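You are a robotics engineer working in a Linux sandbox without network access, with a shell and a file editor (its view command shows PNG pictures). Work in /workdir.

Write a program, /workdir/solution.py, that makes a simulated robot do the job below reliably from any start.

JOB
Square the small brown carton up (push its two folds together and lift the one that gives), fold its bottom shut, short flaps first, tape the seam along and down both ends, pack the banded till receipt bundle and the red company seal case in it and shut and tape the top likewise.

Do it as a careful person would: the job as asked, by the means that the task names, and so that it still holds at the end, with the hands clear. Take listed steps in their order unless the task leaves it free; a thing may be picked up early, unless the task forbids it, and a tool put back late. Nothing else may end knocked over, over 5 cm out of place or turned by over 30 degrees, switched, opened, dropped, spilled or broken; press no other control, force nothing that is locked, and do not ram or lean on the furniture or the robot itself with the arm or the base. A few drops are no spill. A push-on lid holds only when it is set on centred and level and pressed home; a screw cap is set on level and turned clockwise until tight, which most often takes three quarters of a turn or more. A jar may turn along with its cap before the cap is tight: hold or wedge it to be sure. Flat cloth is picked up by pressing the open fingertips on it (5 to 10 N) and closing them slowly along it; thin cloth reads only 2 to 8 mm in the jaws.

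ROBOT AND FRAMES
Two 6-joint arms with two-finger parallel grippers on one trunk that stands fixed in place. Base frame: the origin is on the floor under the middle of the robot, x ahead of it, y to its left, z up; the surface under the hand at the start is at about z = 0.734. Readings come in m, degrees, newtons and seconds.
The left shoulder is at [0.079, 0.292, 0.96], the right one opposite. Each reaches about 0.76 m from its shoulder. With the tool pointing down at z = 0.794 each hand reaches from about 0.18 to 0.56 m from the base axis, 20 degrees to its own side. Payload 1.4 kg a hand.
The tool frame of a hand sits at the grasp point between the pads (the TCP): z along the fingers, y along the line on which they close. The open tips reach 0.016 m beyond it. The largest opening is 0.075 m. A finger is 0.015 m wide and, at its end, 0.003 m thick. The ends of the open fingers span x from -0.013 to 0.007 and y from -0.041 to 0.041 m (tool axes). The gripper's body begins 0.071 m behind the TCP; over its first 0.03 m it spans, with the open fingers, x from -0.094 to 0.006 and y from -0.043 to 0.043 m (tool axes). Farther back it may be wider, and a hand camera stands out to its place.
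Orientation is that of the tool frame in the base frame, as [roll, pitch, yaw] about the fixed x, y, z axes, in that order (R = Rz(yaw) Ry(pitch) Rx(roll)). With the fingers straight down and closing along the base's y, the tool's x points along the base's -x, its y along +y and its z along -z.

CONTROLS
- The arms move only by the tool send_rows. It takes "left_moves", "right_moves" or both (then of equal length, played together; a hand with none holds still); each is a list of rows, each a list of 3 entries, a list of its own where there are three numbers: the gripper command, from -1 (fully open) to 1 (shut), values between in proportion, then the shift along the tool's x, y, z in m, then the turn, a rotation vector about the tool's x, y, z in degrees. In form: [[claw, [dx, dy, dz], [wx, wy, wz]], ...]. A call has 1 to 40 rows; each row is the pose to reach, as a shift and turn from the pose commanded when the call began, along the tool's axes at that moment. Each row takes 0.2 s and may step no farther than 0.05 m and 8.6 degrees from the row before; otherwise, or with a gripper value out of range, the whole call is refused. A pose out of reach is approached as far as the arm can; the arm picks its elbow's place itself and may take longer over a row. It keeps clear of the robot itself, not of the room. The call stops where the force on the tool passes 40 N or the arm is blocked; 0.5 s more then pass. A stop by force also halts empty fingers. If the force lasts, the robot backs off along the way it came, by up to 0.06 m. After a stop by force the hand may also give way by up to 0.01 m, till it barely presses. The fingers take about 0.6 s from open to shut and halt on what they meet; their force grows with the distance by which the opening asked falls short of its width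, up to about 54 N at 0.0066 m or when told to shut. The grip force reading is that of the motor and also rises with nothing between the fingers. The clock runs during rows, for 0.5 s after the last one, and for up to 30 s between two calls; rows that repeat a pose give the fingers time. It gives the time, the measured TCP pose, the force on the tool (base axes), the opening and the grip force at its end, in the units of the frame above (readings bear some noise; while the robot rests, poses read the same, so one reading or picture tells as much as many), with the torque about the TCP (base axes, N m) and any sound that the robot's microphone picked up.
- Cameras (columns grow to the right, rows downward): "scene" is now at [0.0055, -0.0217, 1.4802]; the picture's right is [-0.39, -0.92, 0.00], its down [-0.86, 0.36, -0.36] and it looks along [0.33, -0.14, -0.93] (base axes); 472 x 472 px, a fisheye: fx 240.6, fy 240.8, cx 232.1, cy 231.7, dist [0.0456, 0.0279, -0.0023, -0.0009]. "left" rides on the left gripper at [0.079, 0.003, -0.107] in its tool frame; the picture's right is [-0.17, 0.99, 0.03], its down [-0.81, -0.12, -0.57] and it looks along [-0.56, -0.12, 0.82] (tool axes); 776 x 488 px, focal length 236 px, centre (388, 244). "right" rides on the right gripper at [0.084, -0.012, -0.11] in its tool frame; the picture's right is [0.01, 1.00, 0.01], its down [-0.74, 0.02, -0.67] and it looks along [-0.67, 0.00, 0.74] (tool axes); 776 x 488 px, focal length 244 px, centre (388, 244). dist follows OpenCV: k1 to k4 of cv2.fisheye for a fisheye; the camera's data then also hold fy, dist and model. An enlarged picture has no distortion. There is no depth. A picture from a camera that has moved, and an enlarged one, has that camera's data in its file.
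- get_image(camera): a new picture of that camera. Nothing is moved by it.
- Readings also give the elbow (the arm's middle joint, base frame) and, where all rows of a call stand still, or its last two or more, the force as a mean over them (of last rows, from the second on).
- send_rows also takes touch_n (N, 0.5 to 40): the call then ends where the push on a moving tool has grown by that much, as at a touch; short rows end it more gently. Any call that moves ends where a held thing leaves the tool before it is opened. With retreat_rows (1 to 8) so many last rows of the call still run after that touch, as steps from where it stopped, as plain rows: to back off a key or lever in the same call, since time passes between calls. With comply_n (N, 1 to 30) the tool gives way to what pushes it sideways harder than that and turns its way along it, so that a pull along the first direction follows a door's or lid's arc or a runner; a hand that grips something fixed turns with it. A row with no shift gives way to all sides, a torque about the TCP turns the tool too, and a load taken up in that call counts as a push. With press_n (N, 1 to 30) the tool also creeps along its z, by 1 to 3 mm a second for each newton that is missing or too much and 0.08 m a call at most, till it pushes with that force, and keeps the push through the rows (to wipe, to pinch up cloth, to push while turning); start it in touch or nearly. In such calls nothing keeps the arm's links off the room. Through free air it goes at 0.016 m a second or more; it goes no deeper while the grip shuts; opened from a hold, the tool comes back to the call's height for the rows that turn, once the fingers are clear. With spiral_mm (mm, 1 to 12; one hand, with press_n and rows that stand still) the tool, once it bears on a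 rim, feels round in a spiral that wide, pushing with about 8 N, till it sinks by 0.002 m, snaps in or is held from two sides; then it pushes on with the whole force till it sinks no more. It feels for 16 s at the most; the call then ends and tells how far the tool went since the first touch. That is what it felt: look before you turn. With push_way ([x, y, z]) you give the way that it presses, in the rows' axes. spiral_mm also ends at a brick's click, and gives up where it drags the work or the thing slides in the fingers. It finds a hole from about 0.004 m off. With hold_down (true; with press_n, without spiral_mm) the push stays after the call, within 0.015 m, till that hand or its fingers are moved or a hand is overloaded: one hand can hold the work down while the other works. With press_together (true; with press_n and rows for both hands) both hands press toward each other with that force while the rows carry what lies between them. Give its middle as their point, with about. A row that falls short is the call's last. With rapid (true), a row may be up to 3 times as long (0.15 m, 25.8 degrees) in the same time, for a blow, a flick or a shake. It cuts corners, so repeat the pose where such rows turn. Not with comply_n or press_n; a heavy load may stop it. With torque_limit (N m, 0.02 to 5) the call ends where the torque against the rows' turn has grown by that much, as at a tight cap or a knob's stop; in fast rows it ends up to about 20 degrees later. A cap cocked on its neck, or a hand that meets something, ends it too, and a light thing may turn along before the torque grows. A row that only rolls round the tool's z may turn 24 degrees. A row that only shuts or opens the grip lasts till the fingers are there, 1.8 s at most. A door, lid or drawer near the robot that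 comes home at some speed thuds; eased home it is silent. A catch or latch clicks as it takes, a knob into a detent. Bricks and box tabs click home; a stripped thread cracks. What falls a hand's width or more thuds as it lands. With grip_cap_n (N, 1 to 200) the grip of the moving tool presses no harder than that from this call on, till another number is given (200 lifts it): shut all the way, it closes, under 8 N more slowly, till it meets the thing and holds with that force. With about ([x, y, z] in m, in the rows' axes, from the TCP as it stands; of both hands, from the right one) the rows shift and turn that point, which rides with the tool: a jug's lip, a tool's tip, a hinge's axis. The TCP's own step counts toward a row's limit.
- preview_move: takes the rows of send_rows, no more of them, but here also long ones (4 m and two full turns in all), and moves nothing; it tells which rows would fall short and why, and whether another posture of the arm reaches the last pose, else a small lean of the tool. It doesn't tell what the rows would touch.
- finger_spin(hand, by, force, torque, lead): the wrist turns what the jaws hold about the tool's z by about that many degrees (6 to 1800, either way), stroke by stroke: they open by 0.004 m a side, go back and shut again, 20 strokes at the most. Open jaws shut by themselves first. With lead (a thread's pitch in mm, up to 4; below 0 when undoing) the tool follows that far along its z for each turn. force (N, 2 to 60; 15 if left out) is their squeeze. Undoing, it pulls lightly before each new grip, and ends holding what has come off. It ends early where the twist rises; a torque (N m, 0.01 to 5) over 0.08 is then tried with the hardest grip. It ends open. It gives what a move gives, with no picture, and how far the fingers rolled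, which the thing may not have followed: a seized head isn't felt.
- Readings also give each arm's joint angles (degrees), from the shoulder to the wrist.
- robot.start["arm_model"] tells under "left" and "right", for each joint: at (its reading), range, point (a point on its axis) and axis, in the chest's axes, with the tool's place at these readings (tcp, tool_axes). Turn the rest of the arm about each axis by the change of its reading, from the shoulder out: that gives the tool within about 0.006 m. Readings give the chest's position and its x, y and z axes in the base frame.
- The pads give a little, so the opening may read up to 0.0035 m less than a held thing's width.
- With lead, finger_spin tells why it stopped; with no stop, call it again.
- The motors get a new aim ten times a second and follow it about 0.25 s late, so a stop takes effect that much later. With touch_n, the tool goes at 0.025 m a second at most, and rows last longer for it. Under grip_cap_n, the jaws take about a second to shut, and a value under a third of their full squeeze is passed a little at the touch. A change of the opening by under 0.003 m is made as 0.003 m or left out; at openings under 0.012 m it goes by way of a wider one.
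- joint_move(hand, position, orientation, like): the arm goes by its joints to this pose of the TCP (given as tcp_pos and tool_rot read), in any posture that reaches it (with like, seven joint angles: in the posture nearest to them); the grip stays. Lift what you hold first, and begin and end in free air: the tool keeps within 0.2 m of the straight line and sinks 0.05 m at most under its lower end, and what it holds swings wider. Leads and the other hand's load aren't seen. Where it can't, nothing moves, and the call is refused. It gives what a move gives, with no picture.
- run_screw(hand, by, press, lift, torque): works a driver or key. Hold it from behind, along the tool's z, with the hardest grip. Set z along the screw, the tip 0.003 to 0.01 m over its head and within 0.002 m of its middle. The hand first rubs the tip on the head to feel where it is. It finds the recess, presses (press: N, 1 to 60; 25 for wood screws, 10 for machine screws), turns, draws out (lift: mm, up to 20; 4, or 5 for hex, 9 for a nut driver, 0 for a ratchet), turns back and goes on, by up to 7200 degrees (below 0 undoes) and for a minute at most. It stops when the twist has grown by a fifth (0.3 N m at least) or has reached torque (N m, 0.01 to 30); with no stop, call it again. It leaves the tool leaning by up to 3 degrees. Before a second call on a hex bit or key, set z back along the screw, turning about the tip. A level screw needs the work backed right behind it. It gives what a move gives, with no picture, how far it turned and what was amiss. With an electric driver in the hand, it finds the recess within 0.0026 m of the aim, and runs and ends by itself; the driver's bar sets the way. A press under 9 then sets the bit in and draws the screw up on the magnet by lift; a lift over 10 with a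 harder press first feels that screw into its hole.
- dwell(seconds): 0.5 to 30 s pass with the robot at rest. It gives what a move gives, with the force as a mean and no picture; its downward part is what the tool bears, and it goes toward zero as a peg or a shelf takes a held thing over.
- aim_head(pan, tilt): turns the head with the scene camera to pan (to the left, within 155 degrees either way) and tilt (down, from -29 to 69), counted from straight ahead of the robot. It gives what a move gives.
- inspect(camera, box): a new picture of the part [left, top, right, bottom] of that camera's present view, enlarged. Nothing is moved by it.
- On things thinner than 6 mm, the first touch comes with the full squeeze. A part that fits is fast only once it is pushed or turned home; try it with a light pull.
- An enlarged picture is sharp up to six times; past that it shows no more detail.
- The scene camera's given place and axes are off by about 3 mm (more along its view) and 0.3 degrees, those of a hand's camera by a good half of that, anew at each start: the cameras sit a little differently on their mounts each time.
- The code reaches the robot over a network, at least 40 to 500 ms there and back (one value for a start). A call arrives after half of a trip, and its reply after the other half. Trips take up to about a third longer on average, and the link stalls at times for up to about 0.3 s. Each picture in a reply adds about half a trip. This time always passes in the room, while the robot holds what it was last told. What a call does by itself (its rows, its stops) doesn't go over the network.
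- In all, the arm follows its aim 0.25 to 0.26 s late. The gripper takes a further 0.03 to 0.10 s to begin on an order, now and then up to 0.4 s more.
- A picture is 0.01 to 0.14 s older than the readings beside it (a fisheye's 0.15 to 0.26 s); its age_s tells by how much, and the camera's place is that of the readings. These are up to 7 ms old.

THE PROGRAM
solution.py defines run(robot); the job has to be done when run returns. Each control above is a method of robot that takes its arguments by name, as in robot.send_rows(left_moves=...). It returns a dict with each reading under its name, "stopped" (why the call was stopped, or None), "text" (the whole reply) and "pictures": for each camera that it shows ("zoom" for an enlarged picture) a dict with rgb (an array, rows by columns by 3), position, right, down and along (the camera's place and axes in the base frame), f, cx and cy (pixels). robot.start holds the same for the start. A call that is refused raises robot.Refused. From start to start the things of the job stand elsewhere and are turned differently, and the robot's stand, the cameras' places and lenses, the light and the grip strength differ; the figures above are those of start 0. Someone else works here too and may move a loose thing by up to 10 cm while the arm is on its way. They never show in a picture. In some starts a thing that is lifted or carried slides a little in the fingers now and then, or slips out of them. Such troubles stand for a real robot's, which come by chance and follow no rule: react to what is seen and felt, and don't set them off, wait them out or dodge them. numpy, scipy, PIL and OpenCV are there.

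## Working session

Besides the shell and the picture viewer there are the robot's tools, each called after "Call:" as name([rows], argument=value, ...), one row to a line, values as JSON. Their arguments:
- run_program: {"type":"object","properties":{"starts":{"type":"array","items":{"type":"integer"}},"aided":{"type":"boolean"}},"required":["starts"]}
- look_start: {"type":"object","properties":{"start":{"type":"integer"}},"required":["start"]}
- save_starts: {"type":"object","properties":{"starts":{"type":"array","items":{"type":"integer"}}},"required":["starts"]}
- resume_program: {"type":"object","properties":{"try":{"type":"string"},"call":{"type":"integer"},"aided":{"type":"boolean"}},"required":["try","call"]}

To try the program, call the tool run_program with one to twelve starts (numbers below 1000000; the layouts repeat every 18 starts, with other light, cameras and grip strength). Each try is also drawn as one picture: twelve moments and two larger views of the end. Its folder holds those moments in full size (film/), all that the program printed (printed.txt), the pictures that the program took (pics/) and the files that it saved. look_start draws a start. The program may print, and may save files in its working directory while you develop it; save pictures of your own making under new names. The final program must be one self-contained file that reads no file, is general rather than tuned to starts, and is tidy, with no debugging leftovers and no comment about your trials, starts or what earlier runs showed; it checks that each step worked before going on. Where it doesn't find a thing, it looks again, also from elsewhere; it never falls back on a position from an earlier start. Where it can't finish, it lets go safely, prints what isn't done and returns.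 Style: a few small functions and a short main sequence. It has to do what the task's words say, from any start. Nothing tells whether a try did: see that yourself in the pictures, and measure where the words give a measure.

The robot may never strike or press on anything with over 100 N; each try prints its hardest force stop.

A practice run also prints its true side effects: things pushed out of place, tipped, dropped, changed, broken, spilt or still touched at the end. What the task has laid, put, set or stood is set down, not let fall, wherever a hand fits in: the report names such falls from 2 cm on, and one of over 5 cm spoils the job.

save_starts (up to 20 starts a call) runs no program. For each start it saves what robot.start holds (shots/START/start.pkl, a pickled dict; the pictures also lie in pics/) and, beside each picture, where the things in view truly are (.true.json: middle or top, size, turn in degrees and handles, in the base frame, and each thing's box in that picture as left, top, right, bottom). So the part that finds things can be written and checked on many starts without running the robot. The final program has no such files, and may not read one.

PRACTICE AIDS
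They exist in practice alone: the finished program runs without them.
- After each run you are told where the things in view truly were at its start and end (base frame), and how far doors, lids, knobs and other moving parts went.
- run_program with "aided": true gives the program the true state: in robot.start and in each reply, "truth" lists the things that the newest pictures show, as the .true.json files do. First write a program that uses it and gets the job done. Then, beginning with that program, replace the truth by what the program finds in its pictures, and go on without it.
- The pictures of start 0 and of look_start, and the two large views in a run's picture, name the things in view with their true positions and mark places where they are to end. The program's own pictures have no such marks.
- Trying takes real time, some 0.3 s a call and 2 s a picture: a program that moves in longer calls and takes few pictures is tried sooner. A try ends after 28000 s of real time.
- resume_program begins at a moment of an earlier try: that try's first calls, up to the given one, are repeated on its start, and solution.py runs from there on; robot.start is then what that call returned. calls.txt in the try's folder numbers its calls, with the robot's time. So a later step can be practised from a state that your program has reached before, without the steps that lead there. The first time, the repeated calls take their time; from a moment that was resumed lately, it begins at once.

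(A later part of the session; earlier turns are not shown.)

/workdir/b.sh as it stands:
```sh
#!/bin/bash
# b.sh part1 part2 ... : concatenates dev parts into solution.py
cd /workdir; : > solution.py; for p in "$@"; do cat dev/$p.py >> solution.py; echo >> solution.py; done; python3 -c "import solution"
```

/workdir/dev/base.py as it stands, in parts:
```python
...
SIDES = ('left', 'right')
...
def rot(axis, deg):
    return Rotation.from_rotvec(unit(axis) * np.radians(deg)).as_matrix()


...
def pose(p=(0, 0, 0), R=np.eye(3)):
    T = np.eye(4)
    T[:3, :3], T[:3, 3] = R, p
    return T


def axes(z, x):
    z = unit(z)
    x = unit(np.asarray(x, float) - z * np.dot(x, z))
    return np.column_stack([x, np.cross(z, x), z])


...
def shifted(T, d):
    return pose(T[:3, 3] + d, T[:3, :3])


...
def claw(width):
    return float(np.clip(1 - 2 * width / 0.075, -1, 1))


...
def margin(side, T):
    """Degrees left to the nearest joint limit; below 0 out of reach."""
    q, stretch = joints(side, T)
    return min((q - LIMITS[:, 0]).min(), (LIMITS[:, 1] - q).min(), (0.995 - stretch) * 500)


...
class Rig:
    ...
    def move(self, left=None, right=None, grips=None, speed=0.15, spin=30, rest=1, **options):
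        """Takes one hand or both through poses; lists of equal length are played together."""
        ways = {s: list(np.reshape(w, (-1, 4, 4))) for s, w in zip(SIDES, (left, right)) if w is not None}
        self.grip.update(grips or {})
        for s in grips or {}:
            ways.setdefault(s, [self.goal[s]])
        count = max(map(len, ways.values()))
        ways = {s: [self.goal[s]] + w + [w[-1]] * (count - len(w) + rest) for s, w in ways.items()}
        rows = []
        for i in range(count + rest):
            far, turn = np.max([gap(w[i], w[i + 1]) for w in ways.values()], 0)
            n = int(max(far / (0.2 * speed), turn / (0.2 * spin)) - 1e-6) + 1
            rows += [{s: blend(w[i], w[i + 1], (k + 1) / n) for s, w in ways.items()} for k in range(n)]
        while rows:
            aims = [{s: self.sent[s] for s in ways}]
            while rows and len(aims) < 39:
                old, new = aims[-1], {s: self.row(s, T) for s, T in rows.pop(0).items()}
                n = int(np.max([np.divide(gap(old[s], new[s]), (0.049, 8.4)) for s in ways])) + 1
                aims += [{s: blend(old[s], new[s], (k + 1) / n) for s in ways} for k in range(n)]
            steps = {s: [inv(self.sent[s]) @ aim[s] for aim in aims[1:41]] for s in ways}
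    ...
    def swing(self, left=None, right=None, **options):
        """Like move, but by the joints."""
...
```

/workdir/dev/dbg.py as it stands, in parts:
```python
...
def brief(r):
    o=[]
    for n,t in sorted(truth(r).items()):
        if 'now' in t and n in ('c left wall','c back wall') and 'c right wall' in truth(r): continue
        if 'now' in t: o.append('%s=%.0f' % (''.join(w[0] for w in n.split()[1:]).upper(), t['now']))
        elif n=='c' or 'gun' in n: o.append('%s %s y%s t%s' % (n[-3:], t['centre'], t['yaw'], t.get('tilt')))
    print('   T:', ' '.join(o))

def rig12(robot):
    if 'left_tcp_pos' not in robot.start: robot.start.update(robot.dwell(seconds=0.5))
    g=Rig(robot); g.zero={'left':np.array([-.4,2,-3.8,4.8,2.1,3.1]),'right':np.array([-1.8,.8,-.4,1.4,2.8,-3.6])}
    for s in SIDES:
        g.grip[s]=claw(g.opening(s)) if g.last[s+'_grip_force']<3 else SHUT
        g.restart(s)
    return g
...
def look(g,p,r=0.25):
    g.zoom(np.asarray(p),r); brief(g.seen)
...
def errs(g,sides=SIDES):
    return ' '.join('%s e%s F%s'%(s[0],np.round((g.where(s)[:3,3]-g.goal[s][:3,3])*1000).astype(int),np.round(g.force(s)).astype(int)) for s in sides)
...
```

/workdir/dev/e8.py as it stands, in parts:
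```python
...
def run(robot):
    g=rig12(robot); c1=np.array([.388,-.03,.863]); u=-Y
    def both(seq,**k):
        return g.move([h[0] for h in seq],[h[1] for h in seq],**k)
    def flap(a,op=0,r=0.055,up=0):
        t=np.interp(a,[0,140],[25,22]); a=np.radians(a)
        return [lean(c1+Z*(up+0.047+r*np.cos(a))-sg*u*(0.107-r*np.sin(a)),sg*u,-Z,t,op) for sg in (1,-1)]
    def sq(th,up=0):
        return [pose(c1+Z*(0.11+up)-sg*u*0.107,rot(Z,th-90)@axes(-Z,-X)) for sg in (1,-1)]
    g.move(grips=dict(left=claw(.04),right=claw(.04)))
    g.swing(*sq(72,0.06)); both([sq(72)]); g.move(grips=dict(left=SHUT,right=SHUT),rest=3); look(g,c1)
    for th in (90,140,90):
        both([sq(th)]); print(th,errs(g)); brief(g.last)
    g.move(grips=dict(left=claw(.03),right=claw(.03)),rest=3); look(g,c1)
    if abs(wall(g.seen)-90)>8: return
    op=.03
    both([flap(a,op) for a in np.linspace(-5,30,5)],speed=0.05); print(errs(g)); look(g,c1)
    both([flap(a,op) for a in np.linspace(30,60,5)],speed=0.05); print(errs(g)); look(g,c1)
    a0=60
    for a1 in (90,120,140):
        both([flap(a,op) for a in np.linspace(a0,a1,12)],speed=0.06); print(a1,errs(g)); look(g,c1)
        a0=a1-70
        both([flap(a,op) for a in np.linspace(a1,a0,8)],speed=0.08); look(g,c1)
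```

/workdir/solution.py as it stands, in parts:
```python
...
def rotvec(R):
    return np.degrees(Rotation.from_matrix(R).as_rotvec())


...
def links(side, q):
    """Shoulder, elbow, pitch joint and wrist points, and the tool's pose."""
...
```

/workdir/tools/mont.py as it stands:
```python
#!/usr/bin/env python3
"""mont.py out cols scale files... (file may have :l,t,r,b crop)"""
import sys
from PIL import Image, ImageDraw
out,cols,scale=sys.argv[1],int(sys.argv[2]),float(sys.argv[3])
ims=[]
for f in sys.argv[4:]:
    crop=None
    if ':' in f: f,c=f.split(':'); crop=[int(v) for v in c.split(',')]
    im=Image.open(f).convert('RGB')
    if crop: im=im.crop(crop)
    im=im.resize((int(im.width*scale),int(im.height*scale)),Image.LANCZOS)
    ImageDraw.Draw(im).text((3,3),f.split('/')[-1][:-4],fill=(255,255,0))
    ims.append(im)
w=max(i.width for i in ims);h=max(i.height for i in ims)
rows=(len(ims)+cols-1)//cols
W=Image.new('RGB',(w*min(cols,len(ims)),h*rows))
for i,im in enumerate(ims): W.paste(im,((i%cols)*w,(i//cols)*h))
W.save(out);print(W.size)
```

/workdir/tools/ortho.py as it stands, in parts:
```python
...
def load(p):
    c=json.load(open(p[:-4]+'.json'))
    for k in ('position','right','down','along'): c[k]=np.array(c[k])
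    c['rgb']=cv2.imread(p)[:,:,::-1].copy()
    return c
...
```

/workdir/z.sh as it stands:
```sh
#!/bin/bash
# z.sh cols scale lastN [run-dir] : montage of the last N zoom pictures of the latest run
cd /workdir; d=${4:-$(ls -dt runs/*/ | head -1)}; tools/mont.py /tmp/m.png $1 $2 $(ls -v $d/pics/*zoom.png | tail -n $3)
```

Call:
resume_program(try="019_start12", call=100, aided=true)

```text
start 12: the program ran to its end; ended at 362 s after 13 calls; force stops 0; side effects: returns left bottom is still touched; returns right bottom is still touched; picture: runs/022_start12/film.png
truly, at the start (base frame, m): small brown carton middle [0.396, 0.0, 0.738], turned -90.0 degrees; banded till receipt bundle middle [0.459, 0.316, 0.761], turned 58.0 degrees; small brown carton inside top [0.352, 0.0, 0.815], turned -90.0 degrees; red company seal case middle [0.366, 0.337, 0.755], turned 81.0 degrees; red tape gun middle [0.381, -0.451, 0.765], turned 17.0 degrees; small brown carton right wall middle [0.397, -0.18, 0.741], turned to 2.0 degrees (shut 90.0, open 0.0); small brown carton right bottom flap middle [0.312, -0.18, 0.741], turned to -0.0 degrees (shut 90.0, open 0.0); small brown carton right top flap middle [0.482, -0.18, 0.741], turned to -0.0 degrees (shut 90.0, open 0.0); small brown carton back wall middle [0.397, -0.15, 0.747], turned to 178.0 degrees (shut 90.0, open 0.0); small brown carton back bottom flap middle [0.308, -0.15, 0.747], turned to 0.0 degrees (shut 90.0, open 0.0); small brown carton back top flap middle [0.486, -0.149, 0.747], turned to 0.0 degrees (shut 90.0, open 0.0); outgoing goods tray middle [0.437, 0.282, 0.742], turned 104.0 degrees
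truly, at the end (base frame, m): small brown carton middle [0.274, -0.032, 0.863], turned -77.0 degrees; banded till receipt bundle middle [0.462, 0.329, 0.761], turned 56.0 degrees; small brown carton inside top [0.348, -0.014, 0.907], turned -77.0 degrees; red company seal case middle [0.37, 0.353, 0.755], turned 80.0 degrees; small brown carton right bottom flap middle [0.374, -0.127, 0.947], turned to 5.9 degrees (shut 90.0, open 0.0); small brown carton left bottom flap middle [0.326, 0.079, 0.947], turned to -2.8 degrees (shut 90.0, open 0.0); small brown carton back bottom flap middle [0.432, -0.02, 0.951], turned to -8.3 degrees (shut 90.0, open 0.0); small brown carton right wall middle [0.374, -0.131, 0.863], turned to 80.3 degrees (shut 90.0, open 0.0); small brown carton left wall middle [0.326, 0.078, 0.863], turned to 80.3 degrees (shut 90.0, open 0.0); small brown carton front bottom flap middle [0.273, -0.032, 0.952], turned to -1.3 degrees (shut 90.0, open 0.0); small brown carton back wall middle [0.427, -0.022, 0.862], turned to 99.7 degrees (shut 90.0, open 0.0); small brown carton right top flap middle [0.374, -0.131, 0.778], turned to 0.4 degrees (shut 90.0, open 0.0); small brown carton left top flap middle [0.326, 0.078, 0.778], turned to -1.4 degrees (shut 90.0, open 0.0); small brown carton back top flap middle [0.431, -0.021, 0.774], turned to -6.1 degrees (shut 90.0, open 0.0); small brown carton front top flap middle [0.273, -0.032, 0.774], turned to -0.0 degrees (shut 90.0, open 0.0); carton leaflet middle [0.698, -0.124, 0.869], turned -82.0 degrees
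truly, parts that move: small brown carton right wall turns from 90 (shut) to 0 (open) degrees: 2 at the start, 2 to 116.7 on the way, 80.3 at the end; small brown carton right bottom flap turns from 90 (shut) to 0 (open) degrees: -0 at the start, -2.3 to 7.5 on the way, 5.9 at the end; small brown carton right top flap turns from 90 (shut) to 0 (open) degrees: -0 at the start, -0 to 0.4 on the way, 0.4 at the end; small brown carton back wall turns from 90 (shut) to 0 (open) degrees: 178 at the start, 63.3 to 178 on the way, 99.7 at the end; small brown carton back bottom flap turns from 90 (shut) to 0 (open) degrees: 0 at the start, -8.3 to 0 on the way, -8.3 at the end; small brown carton back top flap turns from 90 (shut) to 0 (open) degrees: 0 at the start, -9.9 to 0 on the way, -6.1 at the end; small brown carton front bottom flap turns from 90 (shut) to 0 (open) degrees: 1.2 at the start, -1.3 to 1.2 on the way, -1.3 at the end; small brown carton left bottom flap turns from 90 (shut) to 0 (open) degrees: 0.5 at the start, -3.3 to 10.7 on the way, -2.8 at the end
   T: c [0.286, 0.008, 0.863] y-81.0 t90 BBF=-8 BTF=-4 FBF=-0 FTF=2 LBF=5 LTF=-1 RBF=-2 RTF=0 RW=64
90 l e[17 -6 32] F[ 7 -5 14] r e[ 0 -2 11] F[-7 -6  2]
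   T: c [0.283, -0.028, 0.863] y-81.0 t90 BBF=-8 BTF=-3 FBF=-0 FTF=2 LBF=3 LTF=-1 RBF=1 RTF=0 RW=78
140 l e[ 9 -3 29] F[ 5 -2 13] r e[ 18 -19  12] F[12  0  8]
   T: c [0.316, -0.123, 0.863] y-73.0 t90 BBF=-8 BTF=-10 FBF=-1 FTF=1 LBF=11 LTF=-1 RBF=8 RTF=0 RW=117
90 l e[ 2 -6 29] F[-8  5  7] r e[ 0  2 11] F[8 7 8]
   T: c [0.273, -0.033, 0.863] y-77.0 t90 BBF=-8 BTF=-7 FBF=-1 FTF=1 LBF=8 LTF=-1 RBF=0 RTF=0 RW=81
   T: c [0.274, -0.032, 0.863] y-77.0 t90 BBF=-8 BTF=-6 FBF=-1 FTF=-0 LBF=-3 LTF=-1 RBF=6 RTF=0 RW=80
```

```bash
cd /workdir && ./z.sh 5 0.6 10
```

```text
(566, 283)
```

View /tmp/m.png

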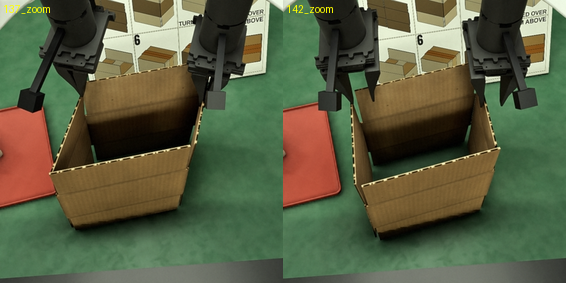

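```bash
cd /workdir && python3 - <<'E'
s=open('dev/e8.py').read()
s=s.replace("rot(Z,th-90)@axes(-Z,-X)","rot(Z,th-90)@rot(Y,-22)@axes(-Z,-X)").replace("    g.swing(*sq(72,0.06));","    g.move(right=shifted(g.goal['right'],[-.03,-.03,.03]),left=shifted(g.goal['left'],[0,0,.18])); g.swing(*sq(72,0.06)); print(errs(g)); brief(g.last);")
open('dev/e8.py','w').write(s)
s=open('dev/base.py').read()
s=s.replace("        rows = []\n","        rows = []\n        for s, w in ways.items():\n            if min(margin(s, T) for T in w[1:]) < 0: print('   !! margin', s, [round(margin(s, T)) for T in w])\n")
open('dev/base.py','w').write(s)
E
./b.sh base dbg e8
```

```text
(no output)
```

Call:
resume_program(try="019_start12", call=100, aided=true)

```text
start 12: the program ran to its end; ended at 386 s after 30 calls; force stops 0; side effects: returns left bottom is still touched; returns right bottom is still touched; picture: runs/023_start12/film.png
truly, at the start (base frame, m): small brown carton middle [0.396, 0.0, 0.738], turned -90.0 degrees; banded till receipt bundle middle [0.459, 0.316, 0.761], turned 58.0 degrees; small brown carton inside top [0.352, 0.0, 0.815], turned -90.0 degrees; red company seal case middle [0.366, 0.337, 0.755], turned 81.0 degrees; red tape gun middle [0.381, -0.451, 0.765], turned 17.0 degrees; small brown carton right wall middle [0.397, -0.18, 0.741], turned to 2.0 degrees (shut 90.0, open 0.0); small brown carton right bottom flap middle [0.312, -0.18, 0.741], turned to -0.0 degrees (shut 90.0, open 0.0); small brown carton right top flap middle [0.482, -0.18, 0.741], turned to -0.0 degrees (shut 90.0, open 0.0); small brown carton back wall middle [0.397, -0.15, 0.747], turned to 178.0 degrees (shut 90.0, open 0.0); small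 brown carton back bottom flap middle [0.308, -0.15, 0.747], turned to 0.0 degrees (shut 90.0, open 0.0); small brown carton back top flap middle [0.486, -0.149, 0.747], turned to 0.0 degrees (shut 90.0, open 0.0); outgoing goods tray middle [0.437, 0.282, 0.742], turned 104.0 degrees
truly, at the end (base frame, m): small brown carton middle [0.324, -0.029, 0.863], turned -92.0 degrees; banded till receipt bundle middle [0.462, 0.329, 0.761], turned 56.0 degrees; small brown carton inside top [0.4, -0.032, 0.907], turned -92.0 degrees; red company seal case middle [0.37, 0.353, 0.755], turned 80.0 degrees; small brown carton left bottom flap middle [0.401, 0.034, 0.917], turned to 77.8 degrees (shut 90.0, open 0.0); small brown carton right bottom flap middle [0.399, -0.106, 0.92], turned to 74.6 degrees (shut 90.0, open 0.0); small brown carton front bottom flap middle [0.324, -0.029, 0.952], turned to 0.2 degrees (shut 90.0, open 0.0); small brown carton left wall middle [0.404, 0.071, 0.863], turned to 87.4 degrees (shut 90.0, open 0.0); small brown carton back bottom flap middle [0.485, -0.042, 0.95], turned to -11.9 degrees (shut 90.0, open 0.0); small brown carton right wall middle [0.396, -0.142, 0.863], turned to 87.4 degrees (shut 90.0, open 0.0); small brown carton back wall middle [0.477, -0.042, 0.862], turned to 92.6 degrees (shut 90.0, open 0.0); small brown carton left top flap middle [0.404, 0.072, 0.778], turned to -1.3 degrees (shut 90.0, open 0.0); small brown carton right top flap middle [0.396, -0.142, 0.778], turned to 0.4 degrees (shut 90.0, open 0.0); small brown carton front top flap middle [0.324, -0.029, 0.774], turned to 0.4 degrees (shut 90.0, open 0.0); small brown carton back top flap middle [0.472, -0.042, 0.774], turned to 6.3 degrees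 (shut 90.0, open 0.0); carton leaflet middle [0.698, -0.124, 0.869], turned -82.0 degrees
truly, parts that move: small brown carton right wall turns from 90 (shut) to 0 (open) degrees: 2 at the start, 2 to 135 on the way, 87.4 at the end; small brown carton right bottom flap turns from 90 (shut) to 0 (open) degrees: -0 at the start, -0.1 to 119.6 on the way, 74.6 at the end; small brown carton right top flap turns from 90 (shut) to 0 (open) degrees: -0 at the start, -0 to 0.4 on the way, 0.4 at the end; small brown carton back wall turns from 90 (shut) to 0 (open) degrees: 178 at the start, 45 to 178 on the way, 92.6 at the end; small brown carton back bottom flap turns from 90 (shut) to 0 (open) degrees: 0 at the start, -22 to 0 on the way, -11.9 at the end; small brown carton back top flap turns from 90 (shut) to 0 (open) degrees: 0 at the start, 0 to 17.5 on the way, 6.3 at the end; small brown carton front bottom flap turns from 90 (shut) to 0 (open) degrees: 1.2 at the start, 0.2 to 1.2 on the way, 0.2 at the end; small brown carton left bottom flap turns from 90 (shut) to 0 (open) degrees: 0.5 at the start, -0.7 to 131.1 on the way, 77.8 at the end
   !! margin left [15, -23, -23]
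   !! margin left [-23, -17, -12, -7, -2, 3, 8, 13, 18, 18]
l e[-1 -1  0] F[ 8 -5  5] r e[0 0 1] F[9 4 5]
   T: c [0.315, -0.007, 0.863] y-90.0 t90 BBF=-7 BTF=0 FBF=1 FTF=2 LBF=0 LTF=-1 RBF=-0 RW=72
   T: c [0.316, -0.007, 0.863] y-89.0 t90 BBF=-7 BTF=0 FBF=1 FTF=1 LBF=-1 LTF=-1 RBF=0 RTF=0 RW=72
90 l e[ 0  1 -1] F[-7  7  0] r e[ 0 -2  1] F[6 6 3]
   T: c [0.311, -0.029, 0.864] y-90.0 t90 BBF=-7 BTF=0 FBF=1 FTF=1 LBF=-1 LTF=-1 RBF=1 RTF=0 RW=90
140 l e[-7  2 -1] F[-8  8  0] r e[ 6 -2  1] F[-6  0 -3]
   T: c [0.335, -0.086, 0.865] y-87.0 t91 BBF=-7 BTF=0 FBF=0 FTF=1 LBF=0 LTF=-1 RBF=2 RTF=0 RW=135
90 l e[1 3 0] F[ 6 -6  3] r e[2 0 0] F[-7 -6 -4]
   T: c [0.312, -0.029, 0.863] y-90.0 t90 BBF=-7 BTF=2 FBF=0 FTF=1 LBF=-0 LTF=-1 RBF=0 RTF=0 RW=90
   T: c [0.313, -0.029, 0.863] y-90.0 t90 BBF=-7 BTF=2 FBF=0 FTF=1 LBF=-0 LTF=-1 RBF=0 RTF=0 RW=90
l e[ 4 15  2] F[-9 10  0] r e[  5 -14   2] F[-9 -9  0]
   T: c [0.312, -0.029, 0.863] y-90.0 t90 BBF=-7 BTF=1 FBF=0 FTF=1 LBF=15 LTF=-1 RBF=16 RTF=0 RW=90
l e[2 9 5] F[-2  5  4] r e[ 4 -9  6] F[ 2 -3  7]
   T: c [0.311, -0.029, 0.863] y-90.0 t90 BBF=-7 BTF=0 FBF=0 FTF=2 LBF=52 LTF=-1 RBF=49 RTF=0 RW=90
90 l e[11  9 20] F[ 4  4 14] r e[13 -6 17] F[ 3 -4 12]
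   T: c [0.32, -0.029, 0.863] y-90.0 t90 BBF=-7 BTF=8 FBF=0 FTF=-1 LBF=69 LTF=-1 RBF=71 RTF=0 RW=90
   T: c [0.31, -0.03, 0.863] y-90.0 t90 BBF=-8 BTF=1 FBF=0 FTF=2 LBF=35 LTF=-1 RBF=36 RTF=0 RW=89
120 l e[34 -5 36] F[ 4  0 15] r e[37  4 33] F[ 3  0 17]
   T: c [0.341, -0.03, 0.867] y-90.0 t93 BBF=-3 BTF=18 FBF=0 FTF=-2 LBF=85 LTF=-1 RBF=85 RTF=0 RW=89
   T: c [0.309, -0.03, 0.863] y-91.0 t90 BBF=-12 BTF=5 FBF=0 FTF=2 LBF=54 LTF=-1 RBF=53 RTF=0 RW=88
140 l e[13 -8 12] F[ 1 -3  5] r e[10 11 13] F[ 0  5 10]
   T: c [0.322, -0.03, 0.863] y-90.0 t91 BBF=-22 BTF=14 FBF=0 FTF=0 LBF=131 LTF=-1 RBF=120 RTF=0 RW=87
   T: c [0.324, -0.029, 0.863] y-92.0 t90 BBF=-12 BTF=6 FBF=0 FTF=0 LBF=78 LTF=-1 RBF=75 RTF=0 RW=87
```

```bash
cd /workdir && ./z.sh 5 0.6 10
```

```text
(1415, 566)
```

View /tmp/m.png

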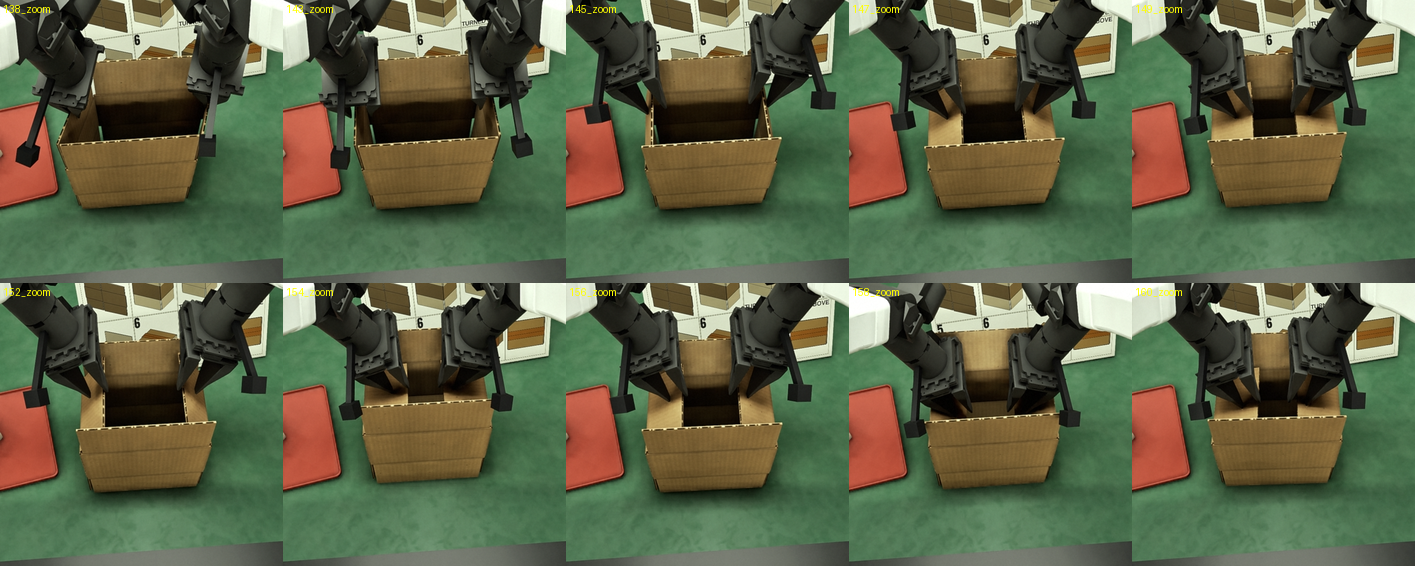

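```bash
cd /workdir
tail -2 runs/023_start12/calls.txt; ls runs/00[234]*/pics | grep -v json | tr '\n' ' '; tools/mont.py /tmp/m.png 6 0.3 $(ls runs/00[34]*/pics/*zoom.png)
```

```text
129 386.0 s send_rows
130 386.1 s inspect
runs/002_start11/pics: 000_left.png 000_right.png 000_scene.png 001_zoom.png 002_zoom.png 003_zoom.png 004_zoom.png 005_zoom.png  runs/003_start11/pics: 000_left.png 000_right.png 000_scene.png 002_scene.png 003_zoom.png  runs/004_start11/pics: 000_left.png 000_right.png 000_scene.png 002_scene.png 003_zoom.png 007_right.png 008_zoom.png 014_right.png 015_zoom.png 020_right.png 021_zoom.png 026_right.png 027_zoom.png 032_right.png 033_zoom.png 038_right.png 039_zoom.png (1392, 292)
```

View /tmp/m.png

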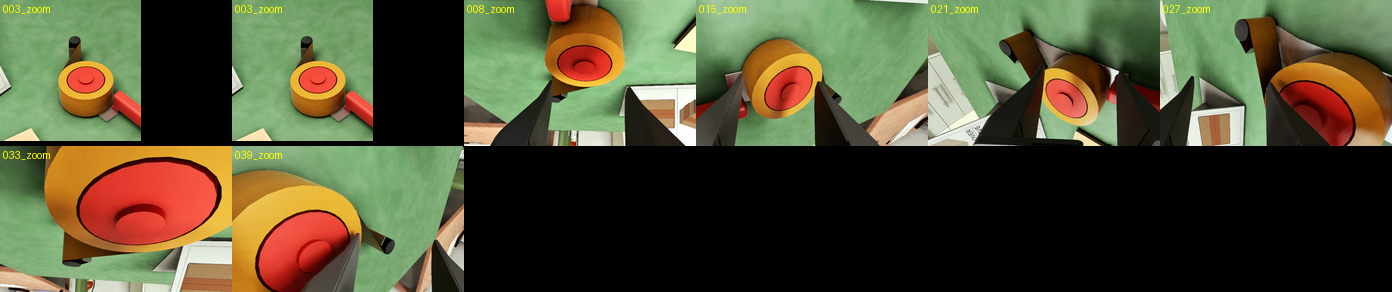

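```bash
cd /workdir && tools/mont.py /tmp/m.png 2 0.9 runs/004_start11/pics/{021,027,039,015}_zoom.png
```

```text
(1396, 878)
```

View /tmp/m.png

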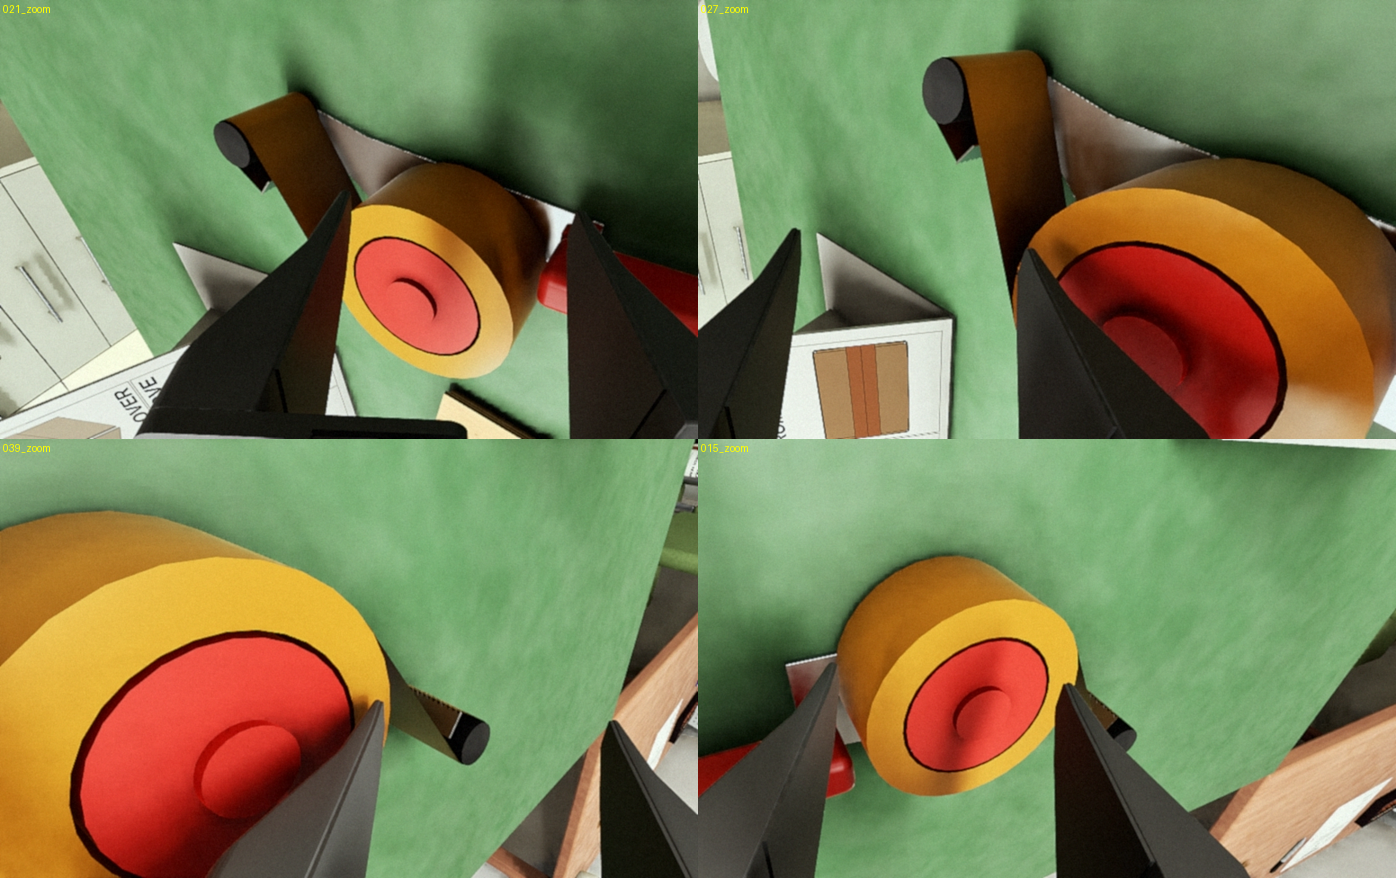

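```bash
cd /workdir && ls runs/*/*.pkl; python3 - <<'E'
from solution import *
import glob
def jac(side,q):
    T=links(side,q)[1]; J=[]
    for i in range(6):
        d=np.zeros(6); d[i]=1e-3; U=links(side,q+d)[1]
        J.append(np.r_[U[:3,3]-T[:3,3],np.radians(rotvec(U[:3,:3]@T[:3,:3].T))]/np.radians(1e-3))
    return np.array(J).T
D=[];Tq=[]
for f in glob.glob('runs/01*/log.pkl')+glob.glob('runs/009*/log.pkl'):
    for tag,s,qs,qr,F,M in pickle.load(open(f,'rb')):
        if np.abs(qr-qs).max()>15: continue
        D.append(qr-qs); Tq.append(jac(s,qr).T@np.r_[F,M])
D=np.array(D);Tq=np.array(Tq); print(len(D))
for i in range(6):
    A=np.c_[np.radians(D[:,i]),np.ones(len(D))]; k=np.linalg.lstsq(A,Tq[:,i],rcond=None)[0]; print(i+1,k,np.std(A@k-Tq[:,i]),np.abs(D[:,i]).max())
E
```

```text
runs/006_start12/log.pkl
runs/006_start30/log.pkl
runs/007_start12/log.pkl
runs/007_start30/log.pkl
runs/009_start12/log.pkl
runs/010_start12/log.pkl
runs/011_start12/log.pkl
runs/012_start12/log.pkl
runs/013_start12/log.pkl
runs/014_start12/log.pkl
60
1 [82.4179 -0.1088] 0.8840961227719419 5.339318518191039
2 [19.785  -0.6495] 0.9640290026130154 3.847530655179966
3 [103.4558   0.0185] 0.8277652640500094 1.672189038956546
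4 [18.1535 -0.3282] 1.1533423216960283 4.786818637773253
5 [14.101 -0.195] 0.46718644693360106 5.729560659529589
6 [12.5204 -0.0341] 0.15873979570012015 2.7724827769701683
```

```bash
cd /workdir && sed -n '100,118p' runs/023_start12/calls.txt | tr '\n' ';'; cat > dev/e9.py <<'E'
z0=0.736
def lean(side,p,n,tilt,op=0,pitch=12,sg=None):
    t=np.radians(tilt); z=n*np.sin(t)-Z*np.cos(t); y=n*np.cos(t)+Z*np.sin(t); x=np.cross(n,Z)
    x=x*(sg or np.sign(-x@X)); R=axes(z,x)@rot(Y,-pitch)
    return pose(p+y*op/2-R[:,2]*.016,R)
c1=np.array([.39,-.05,.863]); u=rot(Z,-45)@X; v=np.cross(Z,u)
def sq(c,yaw):
    return [pose(c+Z*0.11-sg*rot(Z,yaw)@X*0.107,rot(Z,yaw+90)@rot(Y,-22)@axes(-Z,-X)) for sg in (1,-1)]
def flap(a,n,half,h,r=0.055,op=.02,up=0,off=0):
    a=np.radians(a); w=np.cross(n,Z); w=w*np.sign(-w@X)
    return [lean(s,c1+w*off+Z*(up+h+r*np.cos(a))-sg*n*(half-r*np.sin(a)),sg*n,24,op) for s,sg in zip(SIDES,(1,-1))]
def run(robot):
    g=rig12(robot)
    def both(seq,**k):
        return g.move([h[0] for h in seq],[h[1] for h in seq],**k)
    c0=np.array([.388,-.03,.863])
    both([sq(c0+Z*.01,-90),sq(c1+Z*.01,-67),sq(c1+Z*.01,-45),sq(c1,-45)])
    g.move(grips=dict(left=claw(.02),right=claw(.02)),rest=3); look(g,c1)
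    S=lambda a,**k: flap(a,u,.107,.047,r=np.interp(a,[50,150],[.058,.04]),off=np.interp(a,[0,90],[0,.012]),**k)
    both([S(a) for a in np.linspace(-5,90,10)],speed=0.05); print(errs(g)); look(g,c1)
    both([S(a) for a in np.linspace(90,165,8)],speed=0.05); print(errs(g)); look(g,c1)
    both([S(a) for a in np.linspace(165,60,8)]+[S(60,up=.08)],speed=0.08); print(errs(g)); look(g,c1)
    L=lambda a,**k: flap(a,-v,.077,.051,r=np.interp(a,[30,90],[.058,.048]),**k)
    both([S(-20,up=.06),flap(-30,-Y,.107,.11),L(-20,up=.06)])
    both([L(-20)],speed=0.06); look(g,c1)
    both([L(a) for a in np.linspace(-20,50,8)],speed=0.05); print(errs(g)); look(g,c1)
    both([L(a) for a in np.linspace(50,115,8)],speed=0.05); print(errs(g)); look(g,c1)
    both([L(90,up=.1)]); look(g,c1)
E
./b.sh base dbg e9
```

```text
100 341.6 s send_rows;101 342.3 s joint_move;102 343.1 s joint_move;103 344.1 s send_rows;104 346.1 s send_rows;105 351.7 s send_rows;106 353.0 s send_rows;107 354.8 s send_rows;108 354.9 s get_image;109 355.0 s inspect;110 356.6 s send_rows;111 359.2 s send_rows;112 361.8 s send_rows;113 363.7 s send_rows;114 363.8 s inspect;115 366.6 s send_rows;116 366.7 s inspect;117 368.5 s send_rows;118 368.6 s inspect;
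```

Call:
resume_program(try="023_start12", call=112, aided=true)

```text
start 12: the program ran to its end; ended at 398 s after 25 calls; force stops 1, the hardest at 42 N; side effects: none; picture: runs/024_start12/film.png
truly, at the start (base frame, m): small brown carton middle [0.396, 0.0, 0.738], turned -90.0 degrees; banded till receipt bundle middle [0.459, 0.316, 0.761], turned 58.0 degrees; small brown carton inside top [0.352, 0.0, 0.815], turned -90.0 degrees; red company seal case middle [0.366, 0.337, 0.755], turned 81.0 degrees; red tape gun middle [0.381, -0.451, 0.765], turned 17.0 degrees; small brown carton right wall middle [0.397, -0.18, 0.741], turned to 2.0 degrees (shut 90.0, open 0.0); small brown carton right bottom flap middle [0.312, -0.18, 0.741], turned to -0.0 degrees (shut 90.0, open 0.0); small brown carton right top flap middle [0.482, -0.18, 0.741], turned to -0.0 degrees (shut 90.0, open 0.0); small brown carton back wall middle [0.397, -0.15, 0.747], turned to 178.0 degrees (shut 90.0, open 0.0); small brown carton back bottom flap middle [0.308, -0.15, 0.747], turned to 0.0 degrees (shut 90.0, open 0.0); small brown carton back top flap middle [0.486, -0.149, 0.747], turned to 0.0 degrees (shut 90.0, open 0.0); outgoing goods tray middle [0.437, 0.282, 0.742], turned 104.0 degrees
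truly, at the end (base frame, m): small brown carton middle [0.401, -0.073, 0.863], turned -61.0 degrees; banded till receipt bundle middle [0.462, 0.329, 0.761], turned 56.0 degrees; small brown carton inside top [0.468, -0.035, 0.907], turned -61.0 degrees; red company seal case middle [0.37, 0.353, 0.755], turned 80.0 degrees; small brown carton front bottom flap middle [0.401, -0.073, 0.952], turned to 0.3 degrees (shut 90.0, open 0.0); small brown carton left bottom flap middle [0.419, 0.053, 0.948], turned to -2.9 degrees (shut 90.0, open 0.0); small brown carton back bottom flap middle [0.546, -0.008, 0.951], turned to -7.5 degrees (shut 90.0, open 0.0); small brown carton right bottom flap middle [0.523, -0.135, 0.948], turned to 0.2 degrees (shut 90.0, open 0.0); small brown carton left wall middle [0.419, 0.052, 0.863], turned to 84.4 degrees (shut 90.0, open 0.0); small brown carton back wall middle [0.542, -0.011, 0.863], turned to 95.6 degrees (shut 90.0, open 0.0); small brown carton right wall middle [0.523, -0.135, 0.863], turned to 84.4 degrees (shut 90.0, open 0.0); small brown carton front top flap middle [0.401, -0.072, 0.774], turned to 0.6 degrees (shut 90.0, open 0.0); small brown carton left top flap middle [0.419, 0.052, 0.778], turned to -1.2 degrees (shut 90.0, open 0.0); small brown carton back top flap middle [0.541, -0.011, 0.774], turned to 0.4 degrees (shut 90.0, open 0.0); small brown carton right top flap middle [0.523, -0.135, 0.778], turned to 0.4 degrees (shut 90.0, open 0.0); carton leaflet middle [0.698, -0.124, 0.869], turned -82.0 degrees
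truly, parts that move: small brown carton right wall turns from 90 (shut) to 0 (open) degrees: 2 at the start, 2 to 135 on the way, 84.4 at the end; small brown carton right bottom flap turns from 90 (shut) to 0 (open) degrees: -0 at the start, -0.2 to 23.7 on the way, 0.2 at the end; small brown carton right top flap turns from 90 (shut) to 0 (open) degrees: -0 at the start, -0 to 0.4 on the way, 0.4 at the end; small brown carton back wall turns from 90 (shut) to 0 (open) degrees: 178 at the start, 45 to 178 on the way, 95.6 at the end; small brown carton back bottom flap turns from 90 (shut) to 0 (open) degrees: 0 at the start, -7.5 to 0 on the way, -7.5 at the end; small brown carton back top flap turns from 90 (shut) to 0 (open) degrees: 0 at the start, -1.4 to 3 on the way, 0.4 at the end; small brown carton front bottom flap turns from 90 (shut) to 0 (open) degrees: 1.2 at the start, -0.2 to 1.2 on the way, 0.3 at the end; small brown carton left bottom flap turns from 90 (shut) to 0 (open) degrees: 0.5 at the start, -14.7 to 14.8 on the way, -2.9 at the end
   T: c [0.339, -0.108, 0.863] y-44.0 t90 BBF=-7 BTF=2 FBF=0 FTF=1 LBF=-1 LTF=-1 RBF=-0 RTF=0 RW=89
   !! margin right [28, -18, -18, -12, -6, -1, 3, 7, 10, 12, 15, 15]
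l e[-13  21  41] F[-6 11 31] r e[ 41 -18  38] F[10 -4 15]
   T: c [0.343, -0.123, 0.863] y-47.0 t90 BBF=-7 BTF=-1 FBF=-0 FTF=3 LBF=15 LTF=-1 RBF=24 RTF=0 RW=96
   !! stopped in row 8 (left hand): the force on the tool passed its limit at 42 N (the readings are from after the stop); the commanded pose is now the measured one
l e[0 0 0] F[ 2 -2  1] r e[0 0 0] F[3 0 2]
   T: c [0.346, -0.118, 0.863] y-46.0 t90 BBF=-7 BTF=1 FBF=-0 FTF=-1 LBF=-0 LTF=-1 RBF=11 RTF=0 RW=92
   !! margin right [19, 17, 17, 18, 18, 17, 15, 11, 7, -22, -22]
   !! stopped in row 9 (left hand): the held thing left the tool; the commanded pose is now the measured one
l e[0 0 0] F[ 1 -2  1] r e[0 0 0] F[0 0 0]
   T: c [0.355, -0.135, 0.864] y-44.0 t90 BBF=-7 BTF=-1 FBF=-0 FTF=2 LBF=-14 LTF=-1 RBF=2 RTF=0 RW=92
   !! margin left [24, 25, 22, -62, -62]
   !! margin right [24, -48, 17, 26, 26]
   !! margin left [-62, -32, -32]
   T: c [0.395, -0.081, 0.863] y-59.0 t90 BBF=-8 BTF=-0 FBF=-0 FTF=1 LBF=-3 LTF=-1 RBF=0 RTF=0 RW=84
   !! margin left [-32, -32, -30, -28, -24, -21, -17, -12, -7, -7]
l e[10 -8  4] F[-5  4  0] r e[ 1  0 -2] F[-1 -2  2]
   T: c [0.395, -0.081, 0.863] y-59.0 t90 BBF=-8 BTF=-0 FBF=-0 FTF=1 LBF=-3 LTF=-1 RBF=0 RTF=0 RW=84
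   !! margin left [-7, -7, -6, 1, 5, 8, 11, 13, 15, 15]
l e[ 0  1 -6] F[13 -9  2] r e[ 0 -1 -1] F[0 0 3]
   T: c [0.398, -0.079, 0.863] y-59.0 t90 BBF=-8 BTF=0 FBF=0 FTF=1 LBF=-3 LTF=-1 RBF=0 RTF=0 RW=84
   !! margin left [15, -37, -37]
   T: c [0.401, -0.073, 0.863] y-61.0 t90 BBF=-8 BTF=0 FBF=0 FTF=1 LBF=-3 LTF=-1 RBF=0 RTF=0 RW=84
```

```bash
cd /workdir && ./z.sh 4 0.7 8
```

```text
(1320, 660)
```

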